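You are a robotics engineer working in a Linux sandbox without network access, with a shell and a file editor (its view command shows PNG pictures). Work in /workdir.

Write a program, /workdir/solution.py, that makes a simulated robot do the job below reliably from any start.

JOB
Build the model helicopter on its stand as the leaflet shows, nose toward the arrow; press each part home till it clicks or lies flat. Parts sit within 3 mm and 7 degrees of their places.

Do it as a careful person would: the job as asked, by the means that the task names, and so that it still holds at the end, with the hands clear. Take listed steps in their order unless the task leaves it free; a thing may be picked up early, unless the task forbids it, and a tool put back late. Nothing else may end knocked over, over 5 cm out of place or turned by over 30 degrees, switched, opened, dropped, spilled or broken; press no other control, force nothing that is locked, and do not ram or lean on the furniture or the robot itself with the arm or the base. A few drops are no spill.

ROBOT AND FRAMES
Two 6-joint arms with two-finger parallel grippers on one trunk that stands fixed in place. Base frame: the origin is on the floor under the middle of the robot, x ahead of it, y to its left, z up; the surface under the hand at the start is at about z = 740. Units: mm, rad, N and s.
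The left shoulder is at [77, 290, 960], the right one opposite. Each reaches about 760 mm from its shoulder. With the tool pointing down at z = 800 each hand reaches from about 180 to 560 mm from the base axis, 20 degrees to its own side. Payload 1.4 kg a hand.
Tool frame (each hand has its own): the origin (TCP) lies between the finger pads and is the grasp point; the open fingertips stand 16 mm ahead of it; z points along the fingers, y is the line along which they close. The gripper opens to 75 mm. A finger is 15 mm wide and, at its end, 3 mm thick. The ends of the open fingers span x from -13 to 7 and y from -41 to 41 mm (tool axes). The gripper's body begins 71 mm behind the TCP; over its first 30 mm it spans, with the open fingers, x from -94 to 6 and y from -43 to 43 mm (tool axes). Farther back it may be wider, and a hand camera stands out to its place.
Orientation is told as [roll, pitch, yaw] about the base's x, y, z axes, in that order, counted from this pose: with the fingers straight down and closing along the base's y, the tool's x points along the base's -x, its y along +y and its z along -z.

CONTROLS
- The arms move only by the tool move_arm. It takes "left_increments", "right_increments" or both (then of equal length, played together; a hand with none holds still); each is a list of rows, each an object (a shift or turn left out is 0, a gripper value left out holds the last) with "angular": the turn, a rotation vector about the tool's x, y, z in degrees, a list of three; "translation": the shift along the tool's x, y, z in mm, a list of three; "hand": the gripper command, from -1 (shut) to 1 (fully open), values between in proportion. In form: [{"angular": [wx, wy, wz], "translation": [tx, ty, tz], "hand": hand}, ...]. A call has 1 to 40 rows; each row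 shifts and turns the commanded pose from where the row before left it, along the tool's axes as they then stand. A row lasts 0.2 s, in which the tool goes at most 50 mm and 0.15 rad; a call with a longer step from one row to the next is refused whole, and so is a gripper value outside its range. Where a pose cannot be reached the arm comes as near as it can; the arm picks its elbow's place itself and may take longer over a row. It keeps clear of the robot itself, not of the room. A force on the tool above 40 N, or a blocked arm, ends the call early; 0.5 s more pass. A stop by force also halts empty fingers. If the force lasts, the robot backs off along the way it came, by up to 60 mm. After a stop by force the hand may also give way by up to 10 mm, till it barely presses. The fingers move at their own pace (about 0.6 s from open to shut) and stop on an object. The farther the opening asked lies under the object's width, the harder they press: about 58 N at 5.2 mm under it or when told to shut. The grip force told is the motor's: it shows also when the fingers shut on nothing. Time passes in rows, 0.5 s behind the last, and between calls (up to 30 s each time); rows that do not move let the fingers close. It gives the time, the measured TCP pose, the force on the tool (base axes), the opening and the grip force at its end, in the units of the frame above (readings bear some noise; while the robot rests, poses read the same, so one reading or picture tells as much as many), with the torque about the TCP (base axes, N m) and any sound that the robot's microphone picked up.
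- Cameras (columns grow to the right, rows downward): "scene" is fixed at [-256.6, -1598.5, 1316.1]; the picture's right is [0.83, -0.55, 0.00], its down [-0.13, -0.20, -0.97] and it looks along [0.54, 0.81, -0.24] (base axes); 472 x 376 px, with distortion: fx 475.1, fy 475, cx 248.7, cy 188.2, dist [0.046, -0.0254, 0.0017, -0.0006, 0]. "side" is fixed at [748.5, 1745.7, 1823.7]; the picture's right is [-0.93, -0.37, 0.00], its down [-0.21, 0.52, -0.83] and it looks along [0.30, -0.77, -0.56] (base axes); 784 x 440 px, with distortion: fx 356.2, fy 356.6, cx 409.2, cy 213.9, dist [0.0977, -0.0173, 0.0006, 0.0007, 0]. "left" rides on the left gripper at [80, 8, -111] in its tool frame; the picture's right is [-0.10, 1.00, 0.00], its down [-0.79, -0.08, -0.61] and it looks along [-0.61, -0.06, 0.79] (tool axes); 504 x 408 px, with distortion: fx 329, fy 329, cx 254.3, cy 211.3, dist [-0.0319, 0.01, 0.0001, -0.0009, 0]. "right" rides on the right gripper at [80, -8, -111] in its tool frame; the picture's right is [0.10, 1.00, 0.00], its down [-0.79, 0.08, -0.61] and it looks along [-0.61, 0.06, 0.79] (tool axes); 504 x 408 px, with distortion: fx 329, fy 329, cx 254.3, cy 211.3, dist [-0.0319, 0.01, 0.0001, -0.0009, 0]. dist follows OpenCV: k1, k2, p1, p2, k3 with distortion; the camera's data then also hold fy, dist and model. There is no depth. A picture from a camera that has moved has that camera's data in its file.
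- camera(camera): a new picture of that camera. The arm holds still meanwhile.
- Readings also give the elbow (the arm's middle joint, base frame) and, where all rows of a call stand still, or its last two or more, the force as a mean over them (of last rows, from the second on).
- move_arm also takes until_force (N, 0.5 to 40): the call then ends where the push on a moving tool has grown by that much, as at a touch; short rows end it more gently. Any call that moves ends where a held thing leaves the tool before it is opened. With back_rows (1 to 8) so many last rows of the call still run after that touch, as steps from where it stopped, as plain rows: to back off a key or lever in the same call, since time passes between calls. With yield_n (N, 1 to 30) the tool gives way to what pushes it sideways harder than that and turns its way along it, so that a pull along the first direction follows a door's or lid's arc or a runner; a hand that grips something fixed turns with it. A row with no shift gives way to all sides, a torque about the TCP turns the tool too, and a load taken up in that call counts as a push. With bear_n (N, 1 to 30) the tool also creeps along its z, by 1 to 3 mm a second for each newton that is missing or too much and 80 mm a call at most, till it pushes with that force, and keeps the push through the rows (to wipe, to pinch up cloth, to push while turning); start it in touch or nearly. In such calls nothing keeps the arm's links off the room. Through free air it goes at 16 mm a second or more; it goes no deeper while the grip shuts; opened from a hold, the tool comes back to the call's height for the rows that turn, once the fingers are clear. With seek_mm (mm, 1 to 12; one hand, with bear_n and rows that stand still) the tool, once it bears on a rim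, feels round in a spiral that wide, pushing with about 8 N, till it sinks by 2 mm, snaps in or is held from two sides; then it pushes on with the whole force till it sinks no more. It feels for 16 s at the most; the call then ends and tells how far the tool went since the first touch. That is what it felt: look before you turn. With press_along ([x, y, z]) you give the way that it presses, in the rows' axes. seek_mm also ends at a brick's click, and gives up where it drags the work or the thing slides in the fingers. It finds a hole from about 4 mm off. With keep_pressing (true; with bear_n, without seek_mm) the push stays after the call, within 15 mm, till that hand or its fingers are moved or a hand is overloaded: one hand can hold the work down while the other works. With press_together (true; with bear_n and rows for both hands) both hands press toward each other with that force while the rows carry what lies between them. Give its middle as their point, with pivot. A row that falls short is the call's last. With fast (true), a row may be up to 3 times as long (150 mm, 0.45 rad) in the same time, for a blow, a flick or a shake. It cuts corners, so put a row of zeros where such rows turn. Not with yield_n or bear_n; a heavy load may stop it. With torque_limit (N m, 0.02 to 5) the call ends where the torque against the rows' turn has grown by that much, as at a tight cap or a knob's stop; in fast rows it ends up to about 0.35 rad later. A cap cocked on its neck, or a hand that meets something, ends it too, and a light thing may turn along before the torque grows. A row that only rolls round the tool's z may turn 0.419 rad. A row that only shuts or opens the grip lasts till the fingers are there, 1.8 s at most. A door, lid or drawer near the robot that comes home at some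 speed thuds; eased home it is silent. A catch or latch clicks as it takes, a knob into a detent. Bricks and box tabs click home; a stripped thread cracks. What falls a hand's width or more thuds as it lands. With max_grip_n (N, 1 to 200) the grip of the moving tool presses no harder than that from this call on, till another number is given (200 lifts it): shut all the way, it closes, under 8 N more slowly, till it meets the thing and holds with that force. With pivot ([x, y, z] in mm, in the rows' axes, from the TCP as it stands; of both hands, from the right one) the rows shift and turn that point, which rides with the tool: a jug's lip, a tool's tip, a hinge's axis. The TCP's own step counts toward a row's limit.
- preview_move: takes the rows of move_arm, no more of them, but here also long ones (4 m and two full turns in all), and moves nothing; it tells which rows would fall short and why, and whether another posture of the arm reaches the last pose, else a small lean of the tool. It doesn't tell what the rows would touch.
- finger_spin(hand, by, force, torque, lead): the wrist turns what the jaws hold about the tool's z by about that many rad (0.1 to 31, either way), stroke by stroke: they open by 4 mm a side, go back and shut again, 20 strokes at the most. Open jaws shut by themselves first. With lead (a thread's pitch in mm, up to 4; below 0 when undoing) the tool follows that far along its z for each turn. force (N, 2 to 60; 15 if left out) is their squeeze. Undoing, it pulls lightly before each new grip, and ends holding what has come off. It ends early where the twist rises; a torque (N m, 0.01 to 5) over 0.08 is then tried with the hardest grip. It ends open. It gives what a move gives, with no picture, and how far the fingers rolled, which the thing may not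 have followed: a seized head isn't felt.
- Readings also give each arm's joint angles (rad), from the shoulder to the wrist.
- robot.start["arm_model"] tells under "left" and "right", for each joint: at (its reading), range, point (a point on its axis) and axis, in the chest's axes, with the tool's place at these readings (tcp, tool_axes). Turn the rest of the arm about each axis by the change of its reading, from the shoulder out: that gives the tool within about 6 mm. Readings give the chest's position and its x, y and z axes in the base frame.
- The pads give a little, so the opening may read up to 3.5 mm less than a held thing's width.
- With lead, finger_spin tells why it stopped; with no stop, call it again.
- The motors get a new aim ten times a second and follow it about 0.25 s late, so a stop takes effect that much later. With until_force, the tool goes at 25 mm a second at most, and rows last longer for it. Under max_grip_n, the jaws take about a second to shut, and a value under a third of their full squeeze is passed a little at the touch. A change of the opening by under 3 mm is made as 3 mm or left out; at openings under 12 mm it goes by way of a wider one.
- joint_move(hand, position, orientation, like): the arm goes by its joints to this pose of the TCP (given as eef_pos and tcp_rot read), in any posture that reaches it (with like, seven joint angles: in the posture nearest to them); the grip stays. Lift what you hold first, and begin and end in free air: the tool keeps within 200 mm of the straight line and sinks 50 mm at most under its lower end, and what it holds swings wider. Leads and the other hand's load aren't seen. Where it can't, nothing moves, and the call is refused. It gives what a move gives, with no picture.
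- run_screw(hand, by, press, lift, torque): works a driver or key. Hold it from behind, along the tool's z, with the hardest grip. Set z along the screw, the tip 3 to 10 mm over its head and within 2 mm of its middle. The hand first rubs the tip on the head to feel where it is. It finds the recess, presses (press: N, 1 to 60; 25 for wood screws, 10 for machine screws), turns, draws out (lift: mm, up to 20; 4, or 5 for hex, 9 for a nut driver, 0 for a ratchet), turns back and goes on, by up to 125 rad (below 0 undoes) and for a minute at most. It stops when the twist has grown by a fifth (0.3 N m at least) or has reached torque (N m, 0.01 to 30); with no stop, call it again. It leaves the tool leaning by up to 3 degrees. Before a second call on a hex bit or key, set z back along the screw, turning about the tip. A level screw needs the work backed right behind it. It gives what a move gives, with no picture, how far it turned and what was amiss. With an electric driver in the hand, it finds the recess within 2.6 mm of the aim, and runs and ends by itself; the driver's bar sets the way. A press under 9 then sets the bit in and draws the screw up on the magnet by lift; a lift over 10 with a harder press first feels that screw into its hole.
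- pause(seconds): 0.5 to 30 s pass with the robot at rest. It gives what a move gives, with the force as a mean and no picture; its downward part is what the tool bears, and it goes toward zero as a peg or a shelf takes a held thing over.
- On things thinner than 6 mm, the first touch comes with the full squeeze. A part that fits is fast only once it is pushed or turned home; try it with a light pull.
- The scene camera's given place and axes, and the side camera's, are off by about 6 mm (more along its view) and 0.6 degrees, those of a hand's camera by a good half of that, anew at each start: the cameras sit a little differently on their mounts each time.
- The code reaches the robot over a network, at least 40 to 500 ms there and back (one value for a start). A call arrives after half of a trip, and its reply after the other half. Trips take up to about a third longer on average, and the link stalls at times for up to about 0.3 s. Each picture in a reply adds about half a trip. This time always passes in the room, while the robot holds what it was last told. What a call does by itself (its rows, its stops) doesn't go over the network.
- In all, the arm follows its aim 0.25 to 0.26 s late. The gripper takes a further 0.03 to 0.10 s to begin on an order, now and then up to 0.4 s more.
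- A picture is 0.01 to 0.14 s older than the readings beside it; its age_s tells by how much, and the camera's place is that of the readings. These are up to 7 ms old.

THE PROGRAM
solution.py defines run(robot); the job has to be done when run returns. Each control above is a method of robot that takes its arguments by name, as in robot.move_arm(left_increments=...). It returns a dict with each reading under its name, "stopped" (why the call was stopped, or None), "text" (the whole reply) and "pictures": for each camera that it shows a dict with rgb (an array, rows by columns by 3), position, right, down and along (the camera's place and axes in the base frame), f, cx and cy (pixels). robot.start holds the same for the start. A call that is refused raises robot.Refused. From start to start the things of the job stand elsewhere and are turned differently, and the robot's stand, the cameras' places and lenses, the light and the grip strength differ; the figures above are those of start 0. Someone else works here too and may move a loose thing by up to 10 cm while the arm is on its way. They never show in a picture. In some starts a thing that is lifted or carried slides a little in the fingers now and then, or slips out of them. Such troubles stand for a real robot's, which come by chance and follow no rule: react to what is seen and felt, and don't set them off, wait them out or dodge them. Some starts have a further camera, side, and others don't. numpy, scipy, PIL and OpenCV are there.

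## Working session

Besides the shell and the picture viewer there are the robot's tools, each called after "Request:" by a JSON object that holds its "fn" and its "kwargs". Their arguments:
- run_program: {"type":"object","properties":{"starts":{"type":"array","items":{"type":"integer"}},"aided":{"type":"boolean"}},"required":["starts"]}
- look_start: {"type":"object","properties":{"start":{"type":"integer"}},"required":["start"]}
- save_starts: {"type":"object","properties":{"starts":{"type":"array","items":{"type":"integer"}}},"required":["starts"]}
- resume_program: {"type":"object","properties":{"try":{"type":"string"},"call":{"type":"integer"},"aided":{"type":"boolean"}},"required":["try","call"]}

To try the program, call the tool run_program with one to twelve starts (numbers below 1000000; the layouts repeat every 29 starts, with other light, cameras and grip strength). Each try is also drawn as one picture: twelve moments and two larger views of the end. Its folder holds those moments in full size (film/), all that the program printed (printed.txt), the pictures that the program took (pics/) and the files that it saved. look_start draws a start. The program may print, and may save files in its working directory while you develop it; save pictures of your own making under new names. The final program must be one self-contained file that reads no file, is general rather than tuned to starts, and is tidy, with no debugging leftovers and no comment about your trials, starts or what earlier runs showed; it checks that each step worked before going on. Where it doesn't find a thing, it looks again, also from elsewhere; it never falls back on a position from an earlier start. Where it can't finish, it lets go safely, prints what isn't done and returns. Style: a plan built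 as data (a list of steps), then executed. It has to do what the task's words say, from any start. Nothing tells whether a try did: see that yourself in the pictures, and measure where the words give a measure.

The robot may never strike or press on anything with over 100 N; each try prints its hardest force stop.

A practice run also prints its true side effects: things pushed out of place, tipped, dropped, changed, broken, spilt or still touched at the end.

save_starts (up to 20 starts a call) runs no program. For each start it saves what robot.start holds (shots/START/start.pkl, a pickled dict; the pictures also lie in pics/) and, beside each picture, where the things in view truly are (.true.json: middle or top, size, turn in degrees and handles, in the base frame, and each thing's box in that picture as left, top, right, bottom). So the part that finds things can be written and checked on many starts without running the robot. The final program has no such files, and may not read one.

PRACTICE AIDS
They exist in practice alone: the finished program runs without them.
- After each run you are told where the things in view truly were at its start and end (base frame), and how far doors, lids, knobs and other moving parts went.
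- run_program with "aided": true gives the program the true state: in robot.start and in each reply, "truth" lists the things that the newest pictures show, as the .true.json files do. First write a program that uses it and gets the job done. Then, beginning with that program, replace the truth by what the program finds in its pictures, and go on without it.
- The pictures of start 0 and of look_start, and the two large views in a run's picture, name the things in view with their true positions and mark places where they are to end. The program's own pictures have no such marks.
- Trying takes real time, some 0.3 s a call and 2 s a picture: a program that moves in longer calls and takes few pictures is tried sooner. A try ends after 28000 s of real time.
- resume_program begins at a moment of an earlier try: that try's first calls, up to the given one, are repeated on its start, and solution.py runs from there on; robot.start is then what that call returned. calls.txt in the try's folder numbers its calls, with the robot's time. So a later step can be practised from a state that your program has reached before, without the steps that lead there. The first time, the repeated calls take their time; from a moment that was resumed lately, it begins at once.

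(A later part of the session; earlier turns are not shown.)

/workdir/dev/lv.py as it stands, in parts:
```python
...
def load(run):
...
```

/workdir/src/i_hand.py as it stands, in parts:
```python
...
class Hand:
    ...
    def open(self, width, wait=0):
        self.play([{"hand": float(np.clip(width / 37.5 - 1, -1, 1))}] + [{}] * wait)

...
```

```bash
cd /workdir && cat src/c_parts.py src/b_arm.py src/z_dev.py
```

```text
from b_arm import *
# ---------------------------------------------------------------- the gripper and the kit

FINGER = [[(5.3, 0, 16), (5.3, 2.8, 16), (-5.6, 0, 16), (-5.6, 2.2, 16), (5.4, 7.6, -11.1), (5.4, 1, -11.1),
           (-18, 0, 2.2), (-44.8, 0, -40)],
          [(5.4, 7.6, -11.1), (5.4, 1, -11.1), (5.5, 22.8, -48), (5.5, 4, -48), (-42.8, 0.5, -40)]]
FINGER_BASE = box(-62, 6, 0, 23, -72, -46)
HOUSING = [box(-94, 6, -45, 45, -175, -71),
           np.array([(x, y, z) for x, z in ((62, -123), (96, -97), (111, -116), (77, -143)) for y in (-30, 30)], float),
           box(-80, 77, -25, 25, -150, -123), box(-85, -3, -40, 40, -270, -175)]


def both_fingers(solids, opening):
    return [(np.add(corners, (0, opening / 2, 0)) * (1, side, 1), "dark") for corners in solids for side in (-1, 1)]


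@cache
def fingers(opening):
    return Shape(both_fingers(FINGER, opening))


@cache
def gripper(opening):
    return Shape(both_fingers(FINGER + [FINGER_BASE], opening) + [(corners, "dark") for corners in HOUSING], 4.0)


def placed(x, y, turn, rest):
    return pose(rz(turn), (x, y, 0)) @ rest


# A place to grip a part: frames have their y along the closing line, about which the fingers may lean by so many
# degrees; depths say how far short of the middle the tool point stops; fits, whether the part can be fitted so.
Pinch = namedtuple("Pinch", "middle width frames cost fits lean depths", defaults=(150, (5, 8.5, 12)))


class Kind:
    """A kind of thing: its shape (z up as built, nose toward -x), the ways it can lie and the ways to grip it.

    folds: how many turns about z leave it the same. lies: its rotations as it usually rests on the table.
    perches: rotations in which it may be let go although it then tips a little farther.
    """

    def __init__(self, name, solids, folds=1, pinches=(), lies=(np.eye(3),), perches=()):
        self.name, self.shape, self.folds = name, Shape(solids), folds
        self.turns = np.array([pose(rz(2 * np.pi * i / folds)) for i in range(folds)])
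        self.rests, self.perches = ([self.resting(R) for R in rotations] for rotations in (lies, perches))
        self.grips = [(pose(A, p.middle) @ pose(ry(lean * DEG) @ FINGERS_DOWN) @ shift(0, 0, -depth), p.width,
                       p.cost + 0.12 * (depth - 5), p.fits)
                      for p in starmap(Pinch, pinches) for A in p.frames for depth in p.depths
                      for lean in range(-p.lean, p.lean + 1, 5)]

    def resting(self, R):
        """The pose on the table with this rotation, and the turn after which it looks the same again."""
        period = 1 if abs(R[2, 2]) < 0.99 else (self.folds < ROUND) / self.folds
        return pose(R, (0, 0, TABLE - (self.shape.vertices @ R[2]).min())), 2 * np.pi * period

    @cached_property
    def any_rests(self):
        """The usual rests and those in which it may end after a fall."""
        rests = list(self.rests)
        for down in self.shape.undersides():
            if all((self.turns[:, :3, :3] @ down @ -rest[2, :3]).max() < 0.93 for rest, _ in rests):
                rests.append(self.resting(Rotation.align_vectors([-UP], [down])[0].as_matrix()))
        return rests

    def nearest(self, T, other):
        """Of the poses that look the same as T, the one that is turned most like the other."""
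        turn = inv(T) @ other
        angle = np.arctan2(turn[1, 0] - turn[0, 1], turn[0, 0] + turn[1, 1])
        pitch = 2 * np.pi / self.folds
        return T @ pose(rz(angle if self.folds == ROUND else pitch * np.round(angle / pitch)))

    def offset(self, T, other):
        """The turn and the shift, in the frame of T, that bring a thing to the other pose."""
        return untwist(inv(T) @ self.nearest(other, T))

    def alike(self, T, other):
        offset = self.offset(T, other)
        return norm(offset[:3]) < 0.3 and norm(offset[3:]) < 9


def headings(*degrees):
    return [rz(a * DEG) for a in degrees]


def stand_solids():
    solids = [(box(-68.2, -46.1, 2.9, 9.3, 10, 12), "gold"),
              (plate([(-68.2, 15, 11), (-68.2, -2.7, 11), (-85.9, 6.1, 11)], (0, 0, 2)), "gold"),
              (box(-89.7, 89.7, -51.7, 51.7, 2.7, 11.95), "slate"), (box(-70, 70, -32, 32, 0, 2.7), "dark")]
    for y in (-34, 34):
        for s in (-1, 1):
            solids += [(box(-15.7, 15.7, y + 4.15 * s, y + 7.5 * s, 11.95, 19), "dark"),
                       (box(57.1 * s, 61.8 * s, y - 5.7, y + 5.7, 11.95, 17.1), "dark")]
    return solids


def gear_solids():
    solids = [box(-37.9, 37.9, -14.8, 14.8, 19, 27.7)]
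    for s in (-1, 1):
        solids += [rod((-55, 34 * s, 3), (55, 34 * s, 3), 2.85), drum(2.8, 27.7, 33.2, 28 * s)]
        for x in (-30, 30):
            solids += [rod((x, 34 * s, 3), (x, 27.4 * s, 17), 2.1), rod((x, 27.4 * s, 17), (x, 14 * s, 22.4), 2.1)]
    return [(corners, "light") for corners in solids]


def frame_solids():
    solids = [(corners, "dark") for corners in (box(-94.8, -41.2, -20, 20, 7.9, 12.6), box(-107, -41.2, -23.3, 23.3, 0, 7.9),
                                                box(-41.2, 107, -16, 16, 0, 7.9), box(-91.6, -44.3, -12.9, 12.9, 7.9, 12.65))]
    for x, outer, inner, top in ((-24, 12.7, 9.7, 16.2), (34, 12.7, 9.7, 16.2), (5, 6.9, 3.2, 35.6)):
        solids += [(drum(outer, 7.9, top, x), "light"), (drum(inner, 7.9, top + 0.05, x), "dark")]
    for x, half, top in ((65.1, 14.4, 12.5), (93.7, 11.4, 15.5)):
        solids += [(box(x - 11.45, x + 11.45, -half, half, 7.9, top), "light"),
                   (box(x - 8.5, x + 8.5, 3 - half, half - 3, 7.9, top + 0.05), "dark")]
    return solids


def tail_solids():
    fins = [plate([(88.2, 0, 23.6), (x, 0, z), (x + 9.5, 0, z), (108, 0, 23.6)], (0, 1.4, 0)) for x, z in ((107, 49.9), (100.4, 0))]
    wing = plate([(x, y, 27.6) for x, y in ((62.3, 0), (76.2, 20), (83.3, 20), (83.3, -20), (76.2, -20))], (0, 0, 1.4))
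    return [(box(-8, 8, -7.5, 7.5, 0, 31.4), "dark"), (rod((8, 0, 23.6), (122.2, 0, 23.6), 2.67), "light")] + [
        (corners, "red") for corners in fins + [wing]]


def canopy_solids():
    ribs = np.array([(-46.5, 3.1, 3.8), (-39, 10.9, 13.5), (-26, 18.5, 23.8), (-9, 23.3, 33.5), (8, 23.3, 40.3),
                     (25, 23.3, 43.2), (46.5, 23.3, 43.2)])

    def skin(stations, start, count, proud):
        c, s = np.cos(np.linspace(start, np.pi - start, count)), np.abs(np.sin(np.linspace(start, np.pi - start, count)))
        return np.vstack([np.c_[np.full(count, x), (np.interp(x, *ribs.T[:2]) + proud) * np.sign(c) * np.abs(c) ** 0.64,
                                (np.interp(x, *ribs.T[::2]) + proud) * s ** 0.64] for x in stations])

    return [(skin(ribs[:, 0], 0, 15, 0), "red"), (skin((-19.4, -9, 8, 21.6), 0.63, 11, 0.3), "dark")]


def rotor_solids(colour, pitch):
    outline = [(x, side * half + sweep, 10.7 + pitch * side * half)
               for x, half, sweep in ((7.5, 3.5, 0), (35, 10.7, 0), (134, 6.7, 6.3)) for side in (-1, 1)]
    return [(drum(8.8, 0, 13.6), colour), (drum(3, 1, 13.65), "dark")] + [
        (plate(np.array(outline) * (s, s, 1), (0, 0, 1.4)), colour) for s in (-1, 1)]


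def rotor_pinches(pitch):
    """The hub across the blades; its base along them, to turn a fallen rotor over; and a blade's faces at either edge."""
    pinches = [((0, 0, 9.5), 17.6, frames, cost, True) for frames, cost in HUB_GRIPS] + [((0, 0, 2), 17.6, headings(90), 1, False)]
    for x, side, (A, cost) in product((50, 75, 100, 122), (-1, 1), zip(EITHER_WAY, (0.5, 0))):
        y = side * (10.7 - (x - 35) / 24.7)
        pinches.append(((x, y + (x - 35) / 15.7, 10.7 + pitch * y), 1.4, [rx(pitch - side * 90 * DEG) @ A],
                        cost + x / 80, False, 25, (7.5, 9.5)))
    return pinches


def flybar_solids():
    return [(drum(7.7, 0, 17.4), "light")] + [
        solid for s in (-1, 1) for solid in ((rod((7 * s, 0, 13), (58.2 * s, 0, 13), 0.9), "light"),
                                             (rod((58.2 * s, 0, 13), (72 * s, 0, 13), 3.3), "dark"))]


def sleeve(colour, radius, height):
    return [(drum(radius, 0, height), colour), (drum(3.2, 1, height + 0.05), "dark")]


ROUND = 24
ACROSS, EITHER_WAY, ON_EDGE = headings(0), headings(0, 180), [rx(88 * DEG)]
HUB_GRIPS = [(headings(a, -a) if a else ACROSS, (a / 35) ** 2) for a in (0, 12, 24)]
STAND = Kind("stand", stand_solids())
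BLOCK = Kind("shaft block", [(box(-24.8, 24.8, -19.8, 19.8, 0, 29.7), "brown"), (drum(3.6, 1, 29.75), "dark")], 2)
GEAR = Kind("landing gear", gear_solids(), 2, [((x, 0, 24), 29.6, ACROSS, abs(x) / 20, True) for x in (-12, 0, 12)])
FRAME = Kind("frame", frame_solids(), 1, [((-3, 0, 6.5), 32, EITHER_WAY, 0, True),
                                          ((5, 0, 30), 13.8, headings(*range(0, 360, 30)), 1.5, True)])
MOTOR = Kind("motor", [(drum(9.05, 3.1, 25.8), "light"), (drum(9.0, 0, 3.1), "dark"), (drum(4.0, 29.5, 35), "gold")], ROUND,
             [((0, 0, z), 18, ACROSS, abs(z - 16) / 12, True) for z in (15, 18, 21)], (ry(90 * DEG), np.eye(3)))
RECEIVER = Kind("receiver", [(box(-7.75, 7.75, -10.75, 10.75, 0, 17.7), "green"), (box(-4.2, 4.2, -5.2, 5.2, 10, 17.75), "dark")], 2,
                [((x, 0, 14), 21.5, ACROSS, abs(x) / 2, True) for x in (0, -4, 4)] + [
                    ((0, 0, z), 15.5, headings(90), 0, z > 9) for z in (14, 4)])
BATTERY = Kind("battery", [(rounded(box(-23, 23, -12, 12, 0, 18), 2), "blue")], 2,
               [((0, 0, 14), 23, ACROSS, 0, True), ((0, 0, 14), 45, headings(90), 0.7, True)])
SHAFT = Kind("main shaft", [(drum(23.1, 24.2, 28.6), "light"), (drum(2.7, 0, 107), "light"), (drum(6.7, 28.6, 40), "light")], ROUND,
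             [((0, 0, 38), 13.4, ACROSS, 0, True)] + [((0, 0, z), 5.4, ACROSS, z / 80, True) for z in (50, 65, 85)], (ry(105 * DEG),))
TAIL = Kind("tail boom", tail_solids(), 1, [((0, 0, 24), 15, EITHER_WAY, 0, True)] + [
    ((x, 0, 23.6), 5.3, [rx(a * DEG) @ A for a in (-55, -45, -35, 0, 35, 45, 55) for A in EITHER_WAY], 1, False) for x in (28, 44)],
    (np.eye(3), ry(-8.3 * DEG) @ rx(90 * DEG), ry(-8.3 * DEG) @ rx(-90 * DEG)))
CANOPY = Kind("canopy", canopy_solids(), 1, [((x, 0, 17), 46.4, EITHER_WAY, abs(x - 12) / 20, True) for x in (6, 20)])
SWASHPLATE = Kind("swashplate", sleeve("blue", 12.4, 11.8), ROUND, [((0, 0, 9), 24.8, ACROSS, 0, True)])
LOWER_ROTOR = Kind("lower rotor", rotor_solids("dark", 0.12), 2, rotor_pinches(0.12), perches=ON_EDGE)
SPACER = Kind("spacer", sleeve("gold", 7.4, 17.5), ROUND, [((x, 0, 13), 14.8, ACROSS, abs(x), True) for x in (0, -2.5, 2.5)])
UPPER_ROTOR = Kind("upper rotor", rotor_solids("red", -0.12), 2, rotor_pinches(-0.12), perches=ON_EDGE)
FLYBAR = Kind("flybar", flybar_solids(), 2, [((0, 0, 13), 15.3, frames, cost, True) for frames, cost in HUB_GRIPS] + [
    ((24, 0, 13) + 1.5 * roll[:, 2], 1.8, [roll @ A for A in EITHER_WAY], 3, False) for roll in (rx(64 * DEG), rx(-64 * DEG))])
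IN_BLOCK = shift(0, 0, 5.8)
BLOCK_WITH_SHAFT = Kind("shaft in its block", BLOCK.shape.pieces + [(move(IN_BLOCK, c), colour) for c, colour in SHAFT.shape.pieces], 2)


class Step:
    """A part, the part it goes on, its seat there, how far above the seat the two first meet, and whether it clicks.

    turn: its angle on the host in degrees. covers: a part that it goes over, and may disturb in a try that fails.
    """

    def __init__(self, kind, host, seat, entry, clicks, turn=0, covers=None):
        self.kind, self.host, self.entry, self.clicks, self.covers = kind, host, entry, clicks, covers
        self.seat = pose(rz(turn * DEG), seat)


PLAN = [
    Step(GEAR, STAND, (0, 0, 12), entry=7, clicks=True),
    Step(FRAME, GEAR, (-5, 0, 28), entry=6, clicks=True),
    Step(MOTOR, FRAME, (-24, 0, 8), entry=9.5, clicks=True),
    Step(MOTOR, FRAME, (34, 0, 8), entry=9.5, clicks=True),
    Step(RECEIVER, FRAME, (65.1, 0, 8), entry=5, clicks=True),
    Step(BATTERY, FRAME, (-68, 0, 8), entry=5, clicks=False),
    Step(SHAFT, FRAME, (5, 0, 12), entry=24, clicks=True),
    Step(CANOPY, FRAME, (-87.5, 0, 8), entry=18, clicks=True, covers=BATTERY),
    Step(TAIL, FRAME, (93.7, 0, 8), entry=8, clicks=True),
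    Step(SWASHPLATE, SHAFT, (0, 0, 40), entry=67, clicks=False),
    Step(LOWER_ROTOR, SHAFT, (0, 0, 52), entry=55, clicks=False, turn=57),
    Step(SPACER, SHAFT, (0, 0, 66), entry=41, clicks=False),
    Step(UPPER_ROTOR, SHAFT, (0, 0, 84), entry=23, clicks=False, turn=-29),
    Step(FLYBAR, SHAFT, (0, 0, 98), entry=9, clicks=True, covers=UPPER_ROTOR),
]
ROTORS = (LOWER_ROTOR, UPPER_ROTOR)
SPINNING = ROTORS + (FLYBAR,)


def place_on_stand(step):
    host = next((other for other in PLAN if other.kind is step.host), None)
    return place_on_stand(host) @ step.seat if host else step.seat


@cache
def model_after(steps):
    """The stand with the parts of these steps as one thing: without those that spin, and the most striking first."""
    parts = [(STAND, np.eye(4))] + [(step.kind, place_on_stand(step)) for step in steps if step.kind not in SPINNING]
    parts.sort(key=lambda part: part[0] is not CANOPY)
    return Kind("model", [(move(T, corners), colour) for kind, T in parts for corners, colour in kind.shape.pieces])
from a_geometry import *
# ---------------------------------------------------------------- the arms

SIDE = {"left": 1.0, "right": -1.0}
FINGERS_DOWN = np.diag([-1.0, 1.0, -1.0])
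JOINT_LOW = np.array([-2.58, -1.53, 0.35, -1.53, 0.1, -2.05])
JOINT_HIGH = np.array([3.01, 2.05, 3.05, 1.53, 3.0, 2.05])
UPPER_ARM, FOREARM, WRIST, WRIST_TO_TCP = 264.0, np.array([245.0, 0, 60.0]), 74.0, np.array([44.0, 0, 166.3])
CAMERA_MOUNT = {"left": twist([-0.4959, -0.5483, 1.603, 80.1, 8.2, -110.8]),
                "right": twist([-0.5327, -0.4844, 1.4168, 80.4, -7.9, -112.2])}


def shoulder(side):
    return np.array([60.0, 300.0 * SIDE[side], 960.0])


def chain(side, q):
    """The tool's pose, and a point on each joint's axis with that axis."""
    s = SIDE[side]
    A = rz(-s * q[0])
    B = A @ ry(q[1] + q[2] + q[3] - np.pi)
    C = B @ rx(s * (q[4] - np.pi / 2))
    R = C @ rz(s * q[5]) @ FINGERS_DOWN
    links = [shoulder(side), 20 * A[:, 0], UPPER_ARM * A @ ry(q[1])[:, 2], A @ ry(q[1] + q[2] - np.pi / 2) @ FOREARM,
             -WRIST * B[:, 2], np.zeros(3)]
    points = np.cumsum(links, axis=0)
    axes = np.array([-s * UP, A[:, 1], A[:, 1], A[:, 1], s * B[:, 0], s * C[:, 2]])
    return pose(R, points[-1] + R @ WRIST_TO_TCP), points, axes


def forward(side, q):
    return chain(side, q)[0]


def backward(side, T):
    """Joint angles for tool poses (any number at once), and how far each set is inside its limits."""
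    s, R = SIDE[side], T[..., :3, :3]
    x, y, z = np.moveaxis(T[..., :3, 3] - R @ WRIST_TO_TCP - shoulder(side), -1, 0)
    a = np.arctan2(y, x)
    M = R @ FINGERS_DOWN
    ahead, aside = (np.cos(a)[..., None] * M[..., 0, :] + np.sin(a)[..., None] * M[..., 1, :],
                    np.cos(a)[..., None] * M[..., 1, :] - np.sin(a)[..., None] * M[..., 0, :])
    b = np.arctan2(ahead[..., 2], M[..., 2, 2])
    r, z, fore = np.hypot(x, y) - 20 + WRIST * np.sin(b), z + WRIST * np.cos(b), norm(FOREARM)
    k = (r * r + z * z - UPPER_ARM ** 2 - fore ** 2) / (2 * UPPER_ARM * fore)
    bend = np.arccos(np.clip(k, -1, 1))
    q2 = np.arctan2(r, z) - np.arctan2(fore * np.sin(bend), UPPER_ARM + fore * np.cos(bend))
    q3 = bend + np.arctan2(FOREARM[2], FOREARM[0])
    q = np.stack([-s * a, q2, q3, b + np.pi - q2 - q3, np.pi / 2 - s * np.arcsin(np.clip(aside[..., 2], -1, 1)),
                  s * np.arctan2(aside[..., 0], aside[..., 1])], -1)
    return q, np.minimum(np.minimum(q - JOINT_LOW, JOINT_HIGH - q).min(-1), 2 * (0.97 - k))


def within_limits(q):
    return np.clip(q, JOINT_LOW + (0.02, 0.02, 0.12, 0.02, 0.02, 0.02), JOINT_HIGH - 0.02)


def wrist_corners(side, tools):
    """The outline from above of the wrist's housing, for any number of tool poses."""
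    middle = tools[..., :3, 3] - tools[..., :3, :3] @ WRIST_TO_TCP
    out = unit((middle - shoulder(side)) * (1, 1, 0))
    return np.stack([middle + a * out + b * np.cross(UP, out) for a in (0, 90) for b in (-48, 48)], -2)


def weight_on_joints(q):
    """The arm's own weight on each joint, in proportion."""
    _, upper, fore, hand, lean, _ = np.moveaxis(q, -1, 0)
    hand = upper + fore + hand - np.pi
    fore = np.cos(upper + fore - np.pi / 2 - 0.24) - 0.3 * np.sin(hand)
    return np.stack([0 * fore, np.sin(upper) + 0.6 * fore, fore, -np.sin(hand), -np.cos(hand) * np.cos(lean), 0 * fore], -1)
from k_job import *  # DEV
STEPS, RESUME, CHECKS, CALLS = 14, None, [], [0]  # DEV
import io, base64, zlib  # DEV
class Counter:  # DEV
    def __init__(self, robot): self.r, self.start, self.Refused = robot, robot.start, robot.Refused  # DEV
    def __getattr__(self, name):  # DEV
        def call(**a):  # DEV
            CALLS[0] += 1  # DEV
            reply = getattr(self.r, name)(**a); self.truth = reply.get("truth")  # DEV
            return reply  # DEV
        return call  # DEV
def checkpoint(builder):  # DEV
    names = {id(k): n for n, k in globals().items() if isinstance(k, Kind) or n in ("Builder", "World", "Calibration", "Thing", "Landmark", "Sight", "Hand", "Held", "Fitted")}; names.update({id(s): i for i, s in enumerate(PLAN)})  # DEV
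    class P(pickle.Pickler):  # DEV
        def persistent_id(self, o): return "robot" if isinstance(o, Counter) else names.get(id(o))  # DEV
    builder.__dict__.pop("survey", None); f = io.BytesIO(); P(f).dump((builder, CALLS[0], CLOCK[0]))  # DEV
    CHECKS.append((CALLS[0], len(builder.world.fitted), bool(builder.holder()), zlib.compress(f.getvalue()))); log("CHECK", CALLS[0])  # DEV
def restore(blob, robot):  # DEV
    class U(pickle.Unpickler):  # DEV
        def persistent_load(self, n): return robot if n == "robot" else PLAN[n] if isinstance(n, int) else globals()[n]  # DEV
    return U(io.BytesIO(zlib.decompress(blob))).load()  # DEV
def begin(robot):  # DEV
    OUT[0] = open("log.txt", "w")  # DEV
    if not RESUME: return Builder(robot)  # DEV
    builder, CALLS[0], CLOCK[0] = restore(base64.b64decode(RESUME), robot); builder.survey = lambda: None  # DEV
    return upgrade(builder)  # DEV
def upgrade(b):  # DEV
    for k, v in dict(dice=np.random.default_rng(0), sought_in_vain=set(), unchecked=[]).items(): b.__dict__.setdefault(k, v)  # DEV
    b.world.__dict__.setdefault("blocked", [])  # DEV
    for p, s in zip(b.world.fitted, PLAN): p.__dict__.setdefault("step", s)  # DEV
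    return b  # DEV
def finish():  # DEV
    pickle.dump((SHOTS, EVENTS, CHECKS), open("log.pkl", "wb")); print("%d MB, cpu %.0f, time %.0f, calls %d, pictures %d" % (__import__("resource").getrusage(0).ru_maxrss // 1024, time.process_time(), CLOCK[0], CALLS[0], len(SHOTS)))  # DEV
```

```bash
cd /workdir && cat dev/ck.py dev/ang.py dev/ed.py dev/hq.py; cat src/d_vision.py | sed -n 1,150p
```

```text
"""helpers to open checkpoints offline"""
import sys,glob
sys.path.insert(0,'/workdir/src');sys.path.insert(0,'/workdir/dev')
from z_dev import *
import z_dev
def checks(run): return pickle.load(open((glob.glob('/workdir/runs/%s/log.pkl'%run)+glob.glob('/workdir/runs/%s*/log.pkl'%run))[0],'rb'))
def at(run,call):
    c=[c for c in checks(run)[2] if c[0]==call][-1];return upgrade(restore(c[3],None)[0])
def pic(s,held=None): return Picture(s['data'],s['side'],s['opening'],s['table'],held)
"""final angles of the spinning parts relative to the stand, over runs"""
import sys,glob,pickle
for f in sorted(sum((glob.glob('/workdir/runs/%s*/log.pkl'%p) for p in sys.argv[1:]),[])):
    try: S=pickle.load(open(f,'rb'))[0]
    except Exception: continue
    last={}
    for s in S:
        for t in (s['truth'] or {}).get('things',[]) if isinstance(s['truth'],dict) else (s['truth'] or []): last[t['name']]=t
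    if 'flybar' in last and last['flybar']['centre'][2]>890:
        y=last['building stand']['yaw']
        print(f.split('/')[-2],[(round((last[n]['yaw']-y+90)%180-90),last[n]['centre'][2]) for n in ('lower rotor','upper rotor','flybar')])
def sub(f,a,b,n=1):
    s=open('/workdir/src/'+f).read();assert s.count(a)>=1,(f,a);assert n!=1 or s.count(a)==1,(f,a,s.count(a));open('/workdir/src/'+f,'w').write(s.replace(a,b))
def between(f,a,b,new):
    """replaces from the start of a up to the start of b (b=None: the end)"""
    s=open('/workdir/src/'+f).read();assert s.count(a)==1,(f,a,s.count(a));i=s.index(a);j=s.index(b,i+1) if b else len(s);open('/workdir/src/'+f,'w').write(s[:i]+new+s[j:])
import glob,re,collections,sys
D=collections.defaultdict(list)
for f in sorted(sum((glob.glob('/workdir/runs/%s*/log.txt'%p) for p in sys.argv[1:]),[])):
    for l in open(f):
        if l[6:8]=='==': m=re.match(r'== ([a-z ]+?) ((?:[lr][+-]|PUSH)\S*)',l[6:]);k=m and m[1]
        m=re.search(r'held q (\S+) (\S+)',l)
        if m and k: D[k].append(max(float(m[1]),float(m[2])))
for k in sorted(D):
    v=sorted(D[k]);print(k,len(v),v[:6],v[len(v)//2],v[-1])
from c_parts import *
# ---------------------------------------------------------------- pictures

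COLOURS = [None, "dark", "light", "slate", "red", "blue", "green", "gold", "brown"]


def sample(image, uv):
    uv = uv.astype(np.float32)
    return cv2.remap(image, uv[..., 0], uv[..., 1], cv2.INTER_LINEAR, borderMode=cv2.BORDER_REPLICATE)


def table_colour(images):
    """The commonest colour in the half of these pictures that the fingers leave free."""
    logs = np.log(np.vstack([image[:len(image) // 2:3, ::3].reshape(-1, 3) for image in images]) + 8.0)
    tint = logs - logs[:, 1:2]
    near = np.ones(len(logs), bool)
    for width in (0.25, 0.12, 0.06):
        near = norm(tint - np.median(tint[near], axis=0)) < width
    return np.median(tint[near], axis=0) + np.median(logs[near, 1])


class Picture:
    """A hand camera's picture, freed of distortion, with the joint angles at which it was taken."""

    def __init__(self, data, side, opening, table, held=None):
        K = np.array([[data["f"], 0, data["cx"]], [0, data.get("fy", data["f"]), data["cy"]], [0, 0, 1]])
        self.f, self.c, self.size = np.diag(K)[:2], K[:2, 2], np.array(data["rgb"].shape[1::-1])
        maps = cv2.initUndistortRectifyMap(K, np.array(data.get("dist", [0] * 5), float), None, K,
                                           tuple(self.size), cv2.CV_32FC1)
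        rgb = cv2.remap(data["rgb"].astype(np.float32), *maps, cv2.INTER_CUBIC, borderMode=cv2.BORDER_REPLICATE)
        self.rgb = cv2.GaussianBlur(np.clip(rgb, 0, 255), (0, 0), 0.6)
        axes = Rotation.from_matrix(np.array([data["right"], data["down"], data["along"]]).T).as_matrix()
        self.q = backward(side, pose(axes, data["position"]) @ inv(CAMERA_MOUNT[side]))[0]
        self.side, self.opening, self.table, self.held, self.maps = side, opening, table, held, None
        self.layers = [self.rgb]

    def shared_with(self, other):
        """This picture with only the edges that the other one has too: those of what rides with the hand."""
        shared = copy(self)
        shared.layers = [self.rgb, other.rgb]
        return shared

    def project(self, points):
        return points[..., :2] / np.maximum(points[..., 2:], 1.0) * self.f + self.c

    def rays(self, uv):
        return np.c_[(np.asarray(uv, float) - self.c) / self.f, np.ones(len(uv))]

    def inside(self, uv, border=3):
        return ((uv > border) & (uv < self.size - 1 - border)).all(-1)

    def colour_maps(self):
        """For each of COLOURS, how well each pixel fits it, from 0 to 255; the first is the bare table."""
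        if self.maps is None:
            logs = np.log(self.rgb + 8) - self.table
            a, b, light = logs[..., 0] - logs[..., 1], logs[..., 2] - logs[..., 1], logs.mean(-1)
            cool, plain = 0.87 * b - 0.5 * a, ramp(np.abs(0.87 * a + 0.5 * b), 0.18, 0.1)
            self.maps = np.uint8(255 * np.array([
                ramp(np.hypot(a, b / 1.4), 0.09, 0.045) * ramp(light, -0.95, -0.6),
                ramp(light, -0.4, -0.65) * plain * ramp(cool, 0.55, 0.42),
                ramp(light, -0.7, -0.35) * plain * ramp(cool, 0.04, 0.12) * ramp(cool, 0.42, 0.34),
                ramp(light, -1.0, -0.7) * plain * ramp(cool, 0.28, 0.35) * ramp(cool, 0.62, 0.52),
                ramp(a, 0.12, 0.3) * ramp(b, -0.15, -0.03),
                ramp(cool, 0.42, 0.55),
                ramp(a, -0.08, -0.2) * ramp(b, 0.1, 0.0),
                ramp(b, -0.1, -0.28) * ramp(a, -0.25, -0.15),
                ramp(a, 0.04, 0.09) * ramp(a, 0.33, 0.25) * ramp(b, 0.04, -0.02) * ramp(b, -0.4, -0.28)], np.float32))
        return self.maps

    def covered(self, shapes, margin):
        """The pixels behind these (shape, pose in the camera's frame) pairs."""
        mask = np.zeros(self.size[::-1], np.uint8)
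        for shape, T in shapes:
            for corners, _ in shape.pieces:
                points = move(T, corners)
                if points[:, 2].min() > 5:
                    cv2.fillConvexPoly(mask, cv2.convexHull(self.project(points).round().astype(np.int32)), 1)
        return cv2.dilate(mask, np.ones((2 * margin + 1,) * 2, np.uint8)) > 0


def in_view(picture, points, others):
    """Which of these points (camera frame) lie in the picture and behind none of the other shapes."""
    keep = (points[:, 2] > 30) & picture.inside(picture.project(points))
    for other, place, grow in others:
        keep &= other.hit(inv(place)[:3, 3], points @ place[:3, :3], grow)[0] > 0.999
    return keep


def visible_edges(picture, shape, T, others=(), outline_only=False):
    """The edge samples of a shape at pose T (camera frame) that the picture should show."""
    k = shape.exposed(inv(T)[:3, 3], outline_only)
    return k[in_view(picture, move(T, shape.point[k]), others)]


def colour_match(picture, shape, T, others):
    """The share of what shows of a shape at pose T (camera frame) that has the colour of its first solid, where it should."""
    points, colours = shape.looks(inv(T)[:3, 3] - shape.middle)
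    points = move(T, points[colours == shape.pieces[0][1]])
    u, v = picture.project(points[in_view(picture, points, others)]).round().astype(int).T
    return picture.colour_maps()[COLOURS.index(shape.pieces[0][1]), v, u].sum() / (255.0 * len(u) + 1)


def edge_profiles(picture, shape, T, k, reach):
    """Contrast across each edge sample, how a twist of the shape moves the sample, and its weight."""
    X = move(T, shape.point[k])
    uv = picture.project(X)
    along = picture.project(X + shape.tangent[k] @ T[:3, :3].T) - uv
    t = unit(along)
    n = t[:, ::-1] * [1, -1]
    steps = np.arange(-reach - 1, reach + 1.01, 0.5)
    places = uv[:, None] + steps[:, None] * n[:, None]
    shades = np.array([sum(sample(rgb, places + a * t[:, None]) for a in (-1, 0, 1)) / 3 for rgb in picture.layers])
    slopes = norm(shades[:, :, 2:] - shades[:, :, :-2])
    slope, contrast = slopes.min(0), (slopes / ((shades[:, :, 2:] + shades[:, :, :-2]).mean(3) / 2 + 25)).min(0)
    a = n * picture.f / X[:, 2:]
    g = np.c_[a, -(a * X[:, :2]).sum(1) / X[:, 2]] @ T[:3, :3]
    weight = np.minimum(norm(along) * shape.length[k] / 3, 1)
    return steps[1:-1], slope, contrast, np.c_[np.cross(shape.point[k], g), g], weight


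def nearest_edges(steps, slope, contrast, reach):
    """Offset and strength of the likeliest edge in each profile."""
    peak = (slope[:, 1:-1] >= slope[:, 2:]) & (slope[:, 1:-1] > slope[:, :-2])
    strength = peak * contrast[:, 1:-1]
    j = (strength / (strength + 0.15) * np.exp(-(steps[1:-1] / reach) ** 2)).argmax(1)
    i = np.arange(len(j))
    a, b, c = slope[i, j], slope[i, j + 1], slope[i, j + 2]
    offset = steps[j + 1] + np.clip(0.25 * (a - c) / np.minimum(a - 2 * b + c, -1e-6), -0.5, 0.5)
    return offset, strength[i, j] ** 2 / (strength[i, j] ** 2 + 0.08 ** 2)


def fuse(A, cov_a, B, cov_b):
    """The pose and covariance from two independent estimates."""
    gain = cov_a @ np.linalg.inv(cov_a + cov_b)
    return A @ twist(gain @ untwist(inv(A) @ B)), cov_a - gain @ cov_a


class Fit:
    """The pose (camera frame) at which a shape's edges lie best on a picture's, near a guess with a covariance."""

    def __init__(self, picture, shape, guess, cov, others=(), outline_only=False):
        self.T, self.cov, self.quality, self.seen = guess, cov, 0.0, 0.0
        self.guess = guess  # DEV
        prior = np.linalg.inv(cov)
        for reach in (None, 3.0, 2.0, 1.5, 1.5):
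            if reach != 1.5:
                k = visible_edges(picture, shape, self.T, others, outline_only)
            if len(k) < 8:
                return
            if reach is None:
```

```bash
cd /workdir && python - <<'E'
import pickle
s=pickle.load(open('shots/0/start.pkl','rb'))
print([k for k in s if k!='pictures']); print(s['left_joint angles'], s['left_tcp_rot'])
E
grep -c OOR runs/038_*/log.txt; cat src/a_geometry.py | sed -n 1,110p
```

```text
['stopped', 'text', 'time', 'left_eef_pos', 'left_tcp_rot', 'left_contact_force', 'left_wrist_torque', 'left_gripper_width', 'left_grasp_force', 'left_joint angles', 'left_elbow', 'right_eef_pos', 'right_tcp_rot', 'right_contact_force', 'right_wrist_torque', 'right_gripper_width', 'right_grasp_force', 'right_joint angles', 'right_elbow', 'chest position', 'chest axes', 'arm_model']
[0.531, 0.255, 0.0, 1.627, 1.26, 1.567, 0.529] [-0.004, 0.002, -0.002]
runs/038_start34/log.txt:1
runs/038_start35/log.txt:0
runs/038_start40/log.txt:0
runs/038_start41/log.txt:0
runs/038_start46/log.txt:1
runs/038_start48/log.txt:0
runs/038_start51/log.txt:0
runs/038_start52/log.txt:0
runs/038_start56/log.txt:21
runs/038_start57/log.txt:0
from collections import namedtuple
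from copy import copy
from functools import cache, cached_property
from itertools import product, repeat, starmap

import cv2
import numpy as np
from scipy import ndimage
from scipy.spatial import ConvexHull
from scipy.spatial.transform import Rotation

import pickle, time  # DEV
np.set_printoptions(precision=1, suppress=True, linewidth=220)  # DEV
EVENTS, CLOCK, QUIET, OUT = [], [0.0], [False], [None]  # DEV
def log(*a):  # DEV
    if not QUIET[0]: print("%5.0f" % CLOCK[0], *[round(float(x), 2) if isinstance(x, (float, np.floating)) else x for x in a], flush=True, file=OUT[0])  # DEV
def record(tag, picture, kind=None, *a):  # DEV
    EVENTS.append((tag, getattr(picture, "number", None), kind and kind.name + ("_%d" % len(kind.shape.pieces)) * (kind.name == "model"), [(x.T, x.quality, x.seen, x.guess) if hasattr(x, "quality") else x for x in a]))  # DEV
# ---------------------------------------------------------------- geometry (mm, rad)

TABLE = 740.0
UP = np.array([0.0, 0.0, 1.0])
DEG = np.pi / 180


def rx(a):
    c, s = np.cos(a), np.sin(a)
    return np.array([[1, 0, 0], [0, c, -s], [0, s, c]])


def ry(a):
    c, s = np.cos(a), np.sin(a)
    return np.array([[c, 0, s], [0, 1, 0], [-s, 0, c]])


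def rz(a):
    c, s = np.cos(a), np.sin(a)
    return np.array([[c, -s, 0], [s, c, 0], [0, 0, 1]])


def pose(R=None, p=(0, 0, 0)):
    T = np.eye(4)
    if R is not None:
        T[:3, :3] = R
    T[:3, 3] = p
    return T


def shift(x, y, z):
    return pose(p=(x, y, z))


def lifted(T, height):
    return shift(0, 0, height) @ T


def backed(tool, rise):
    """Tool poses raised along a way that draws the open fingers straight off what lies between them."""
    way, raised = UP - tool[..., 2:3, 1] * tool[..., :3, 1], np.array(tool)
    raised[..., :3, 3] += rise * way / way[..., 2:]
    return raised


def inv(T):
    return pose(T[:3, :3].T, -T[:3, :3].T @ T[:3, 3])


def move(T, points):
    return np.asarray(points, float) @ T[:3, :3].T + T[:3, 3]


def norm(v):
    return np.linalg.norm(v, axis=-1)


def unit(v):
    return np.asarray(v, float) / np.maximum(norm(v)[..., None], 1e-12)


def ramp(x, low, high):
    return np.clip((x - low) / (high - low), 0, 1)


def twist(x):
    """Pose from a rotation vector x[:3] and a shift x[3:]."""
    return pose(cv2.Rodrigues(np.array(x[:3], float))[0], x[3:])


def untwist(T):
    return np.r_[Rotation.from_matrix(T[:3, :3]).as_rotvec(), T[:3, 3]]


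def unlikeness(poses, T, length):
    """How far any number of poses are from one; a shift by this length counts as much as a turn by 40 degrees."""
    difference = (poses - T)[..., :3, :]
    return norm(norm(difference[..., :3])) + norm(difference[..., 3]) / length


def adjoint(T):
    """Carries a small twist from the frame T into the frame that T is given in."""
    A = np.zeros((6, 6))
    A[:3, :3] = A[3:, 3:] = T[:3, :3]
    A[3:, :3] = np.cross(T[:3, 3], T[:3, :3].T).T
    return A


def carry(T, cov):
    return adjoint(T) @ cov @ adjoint(T).T
```

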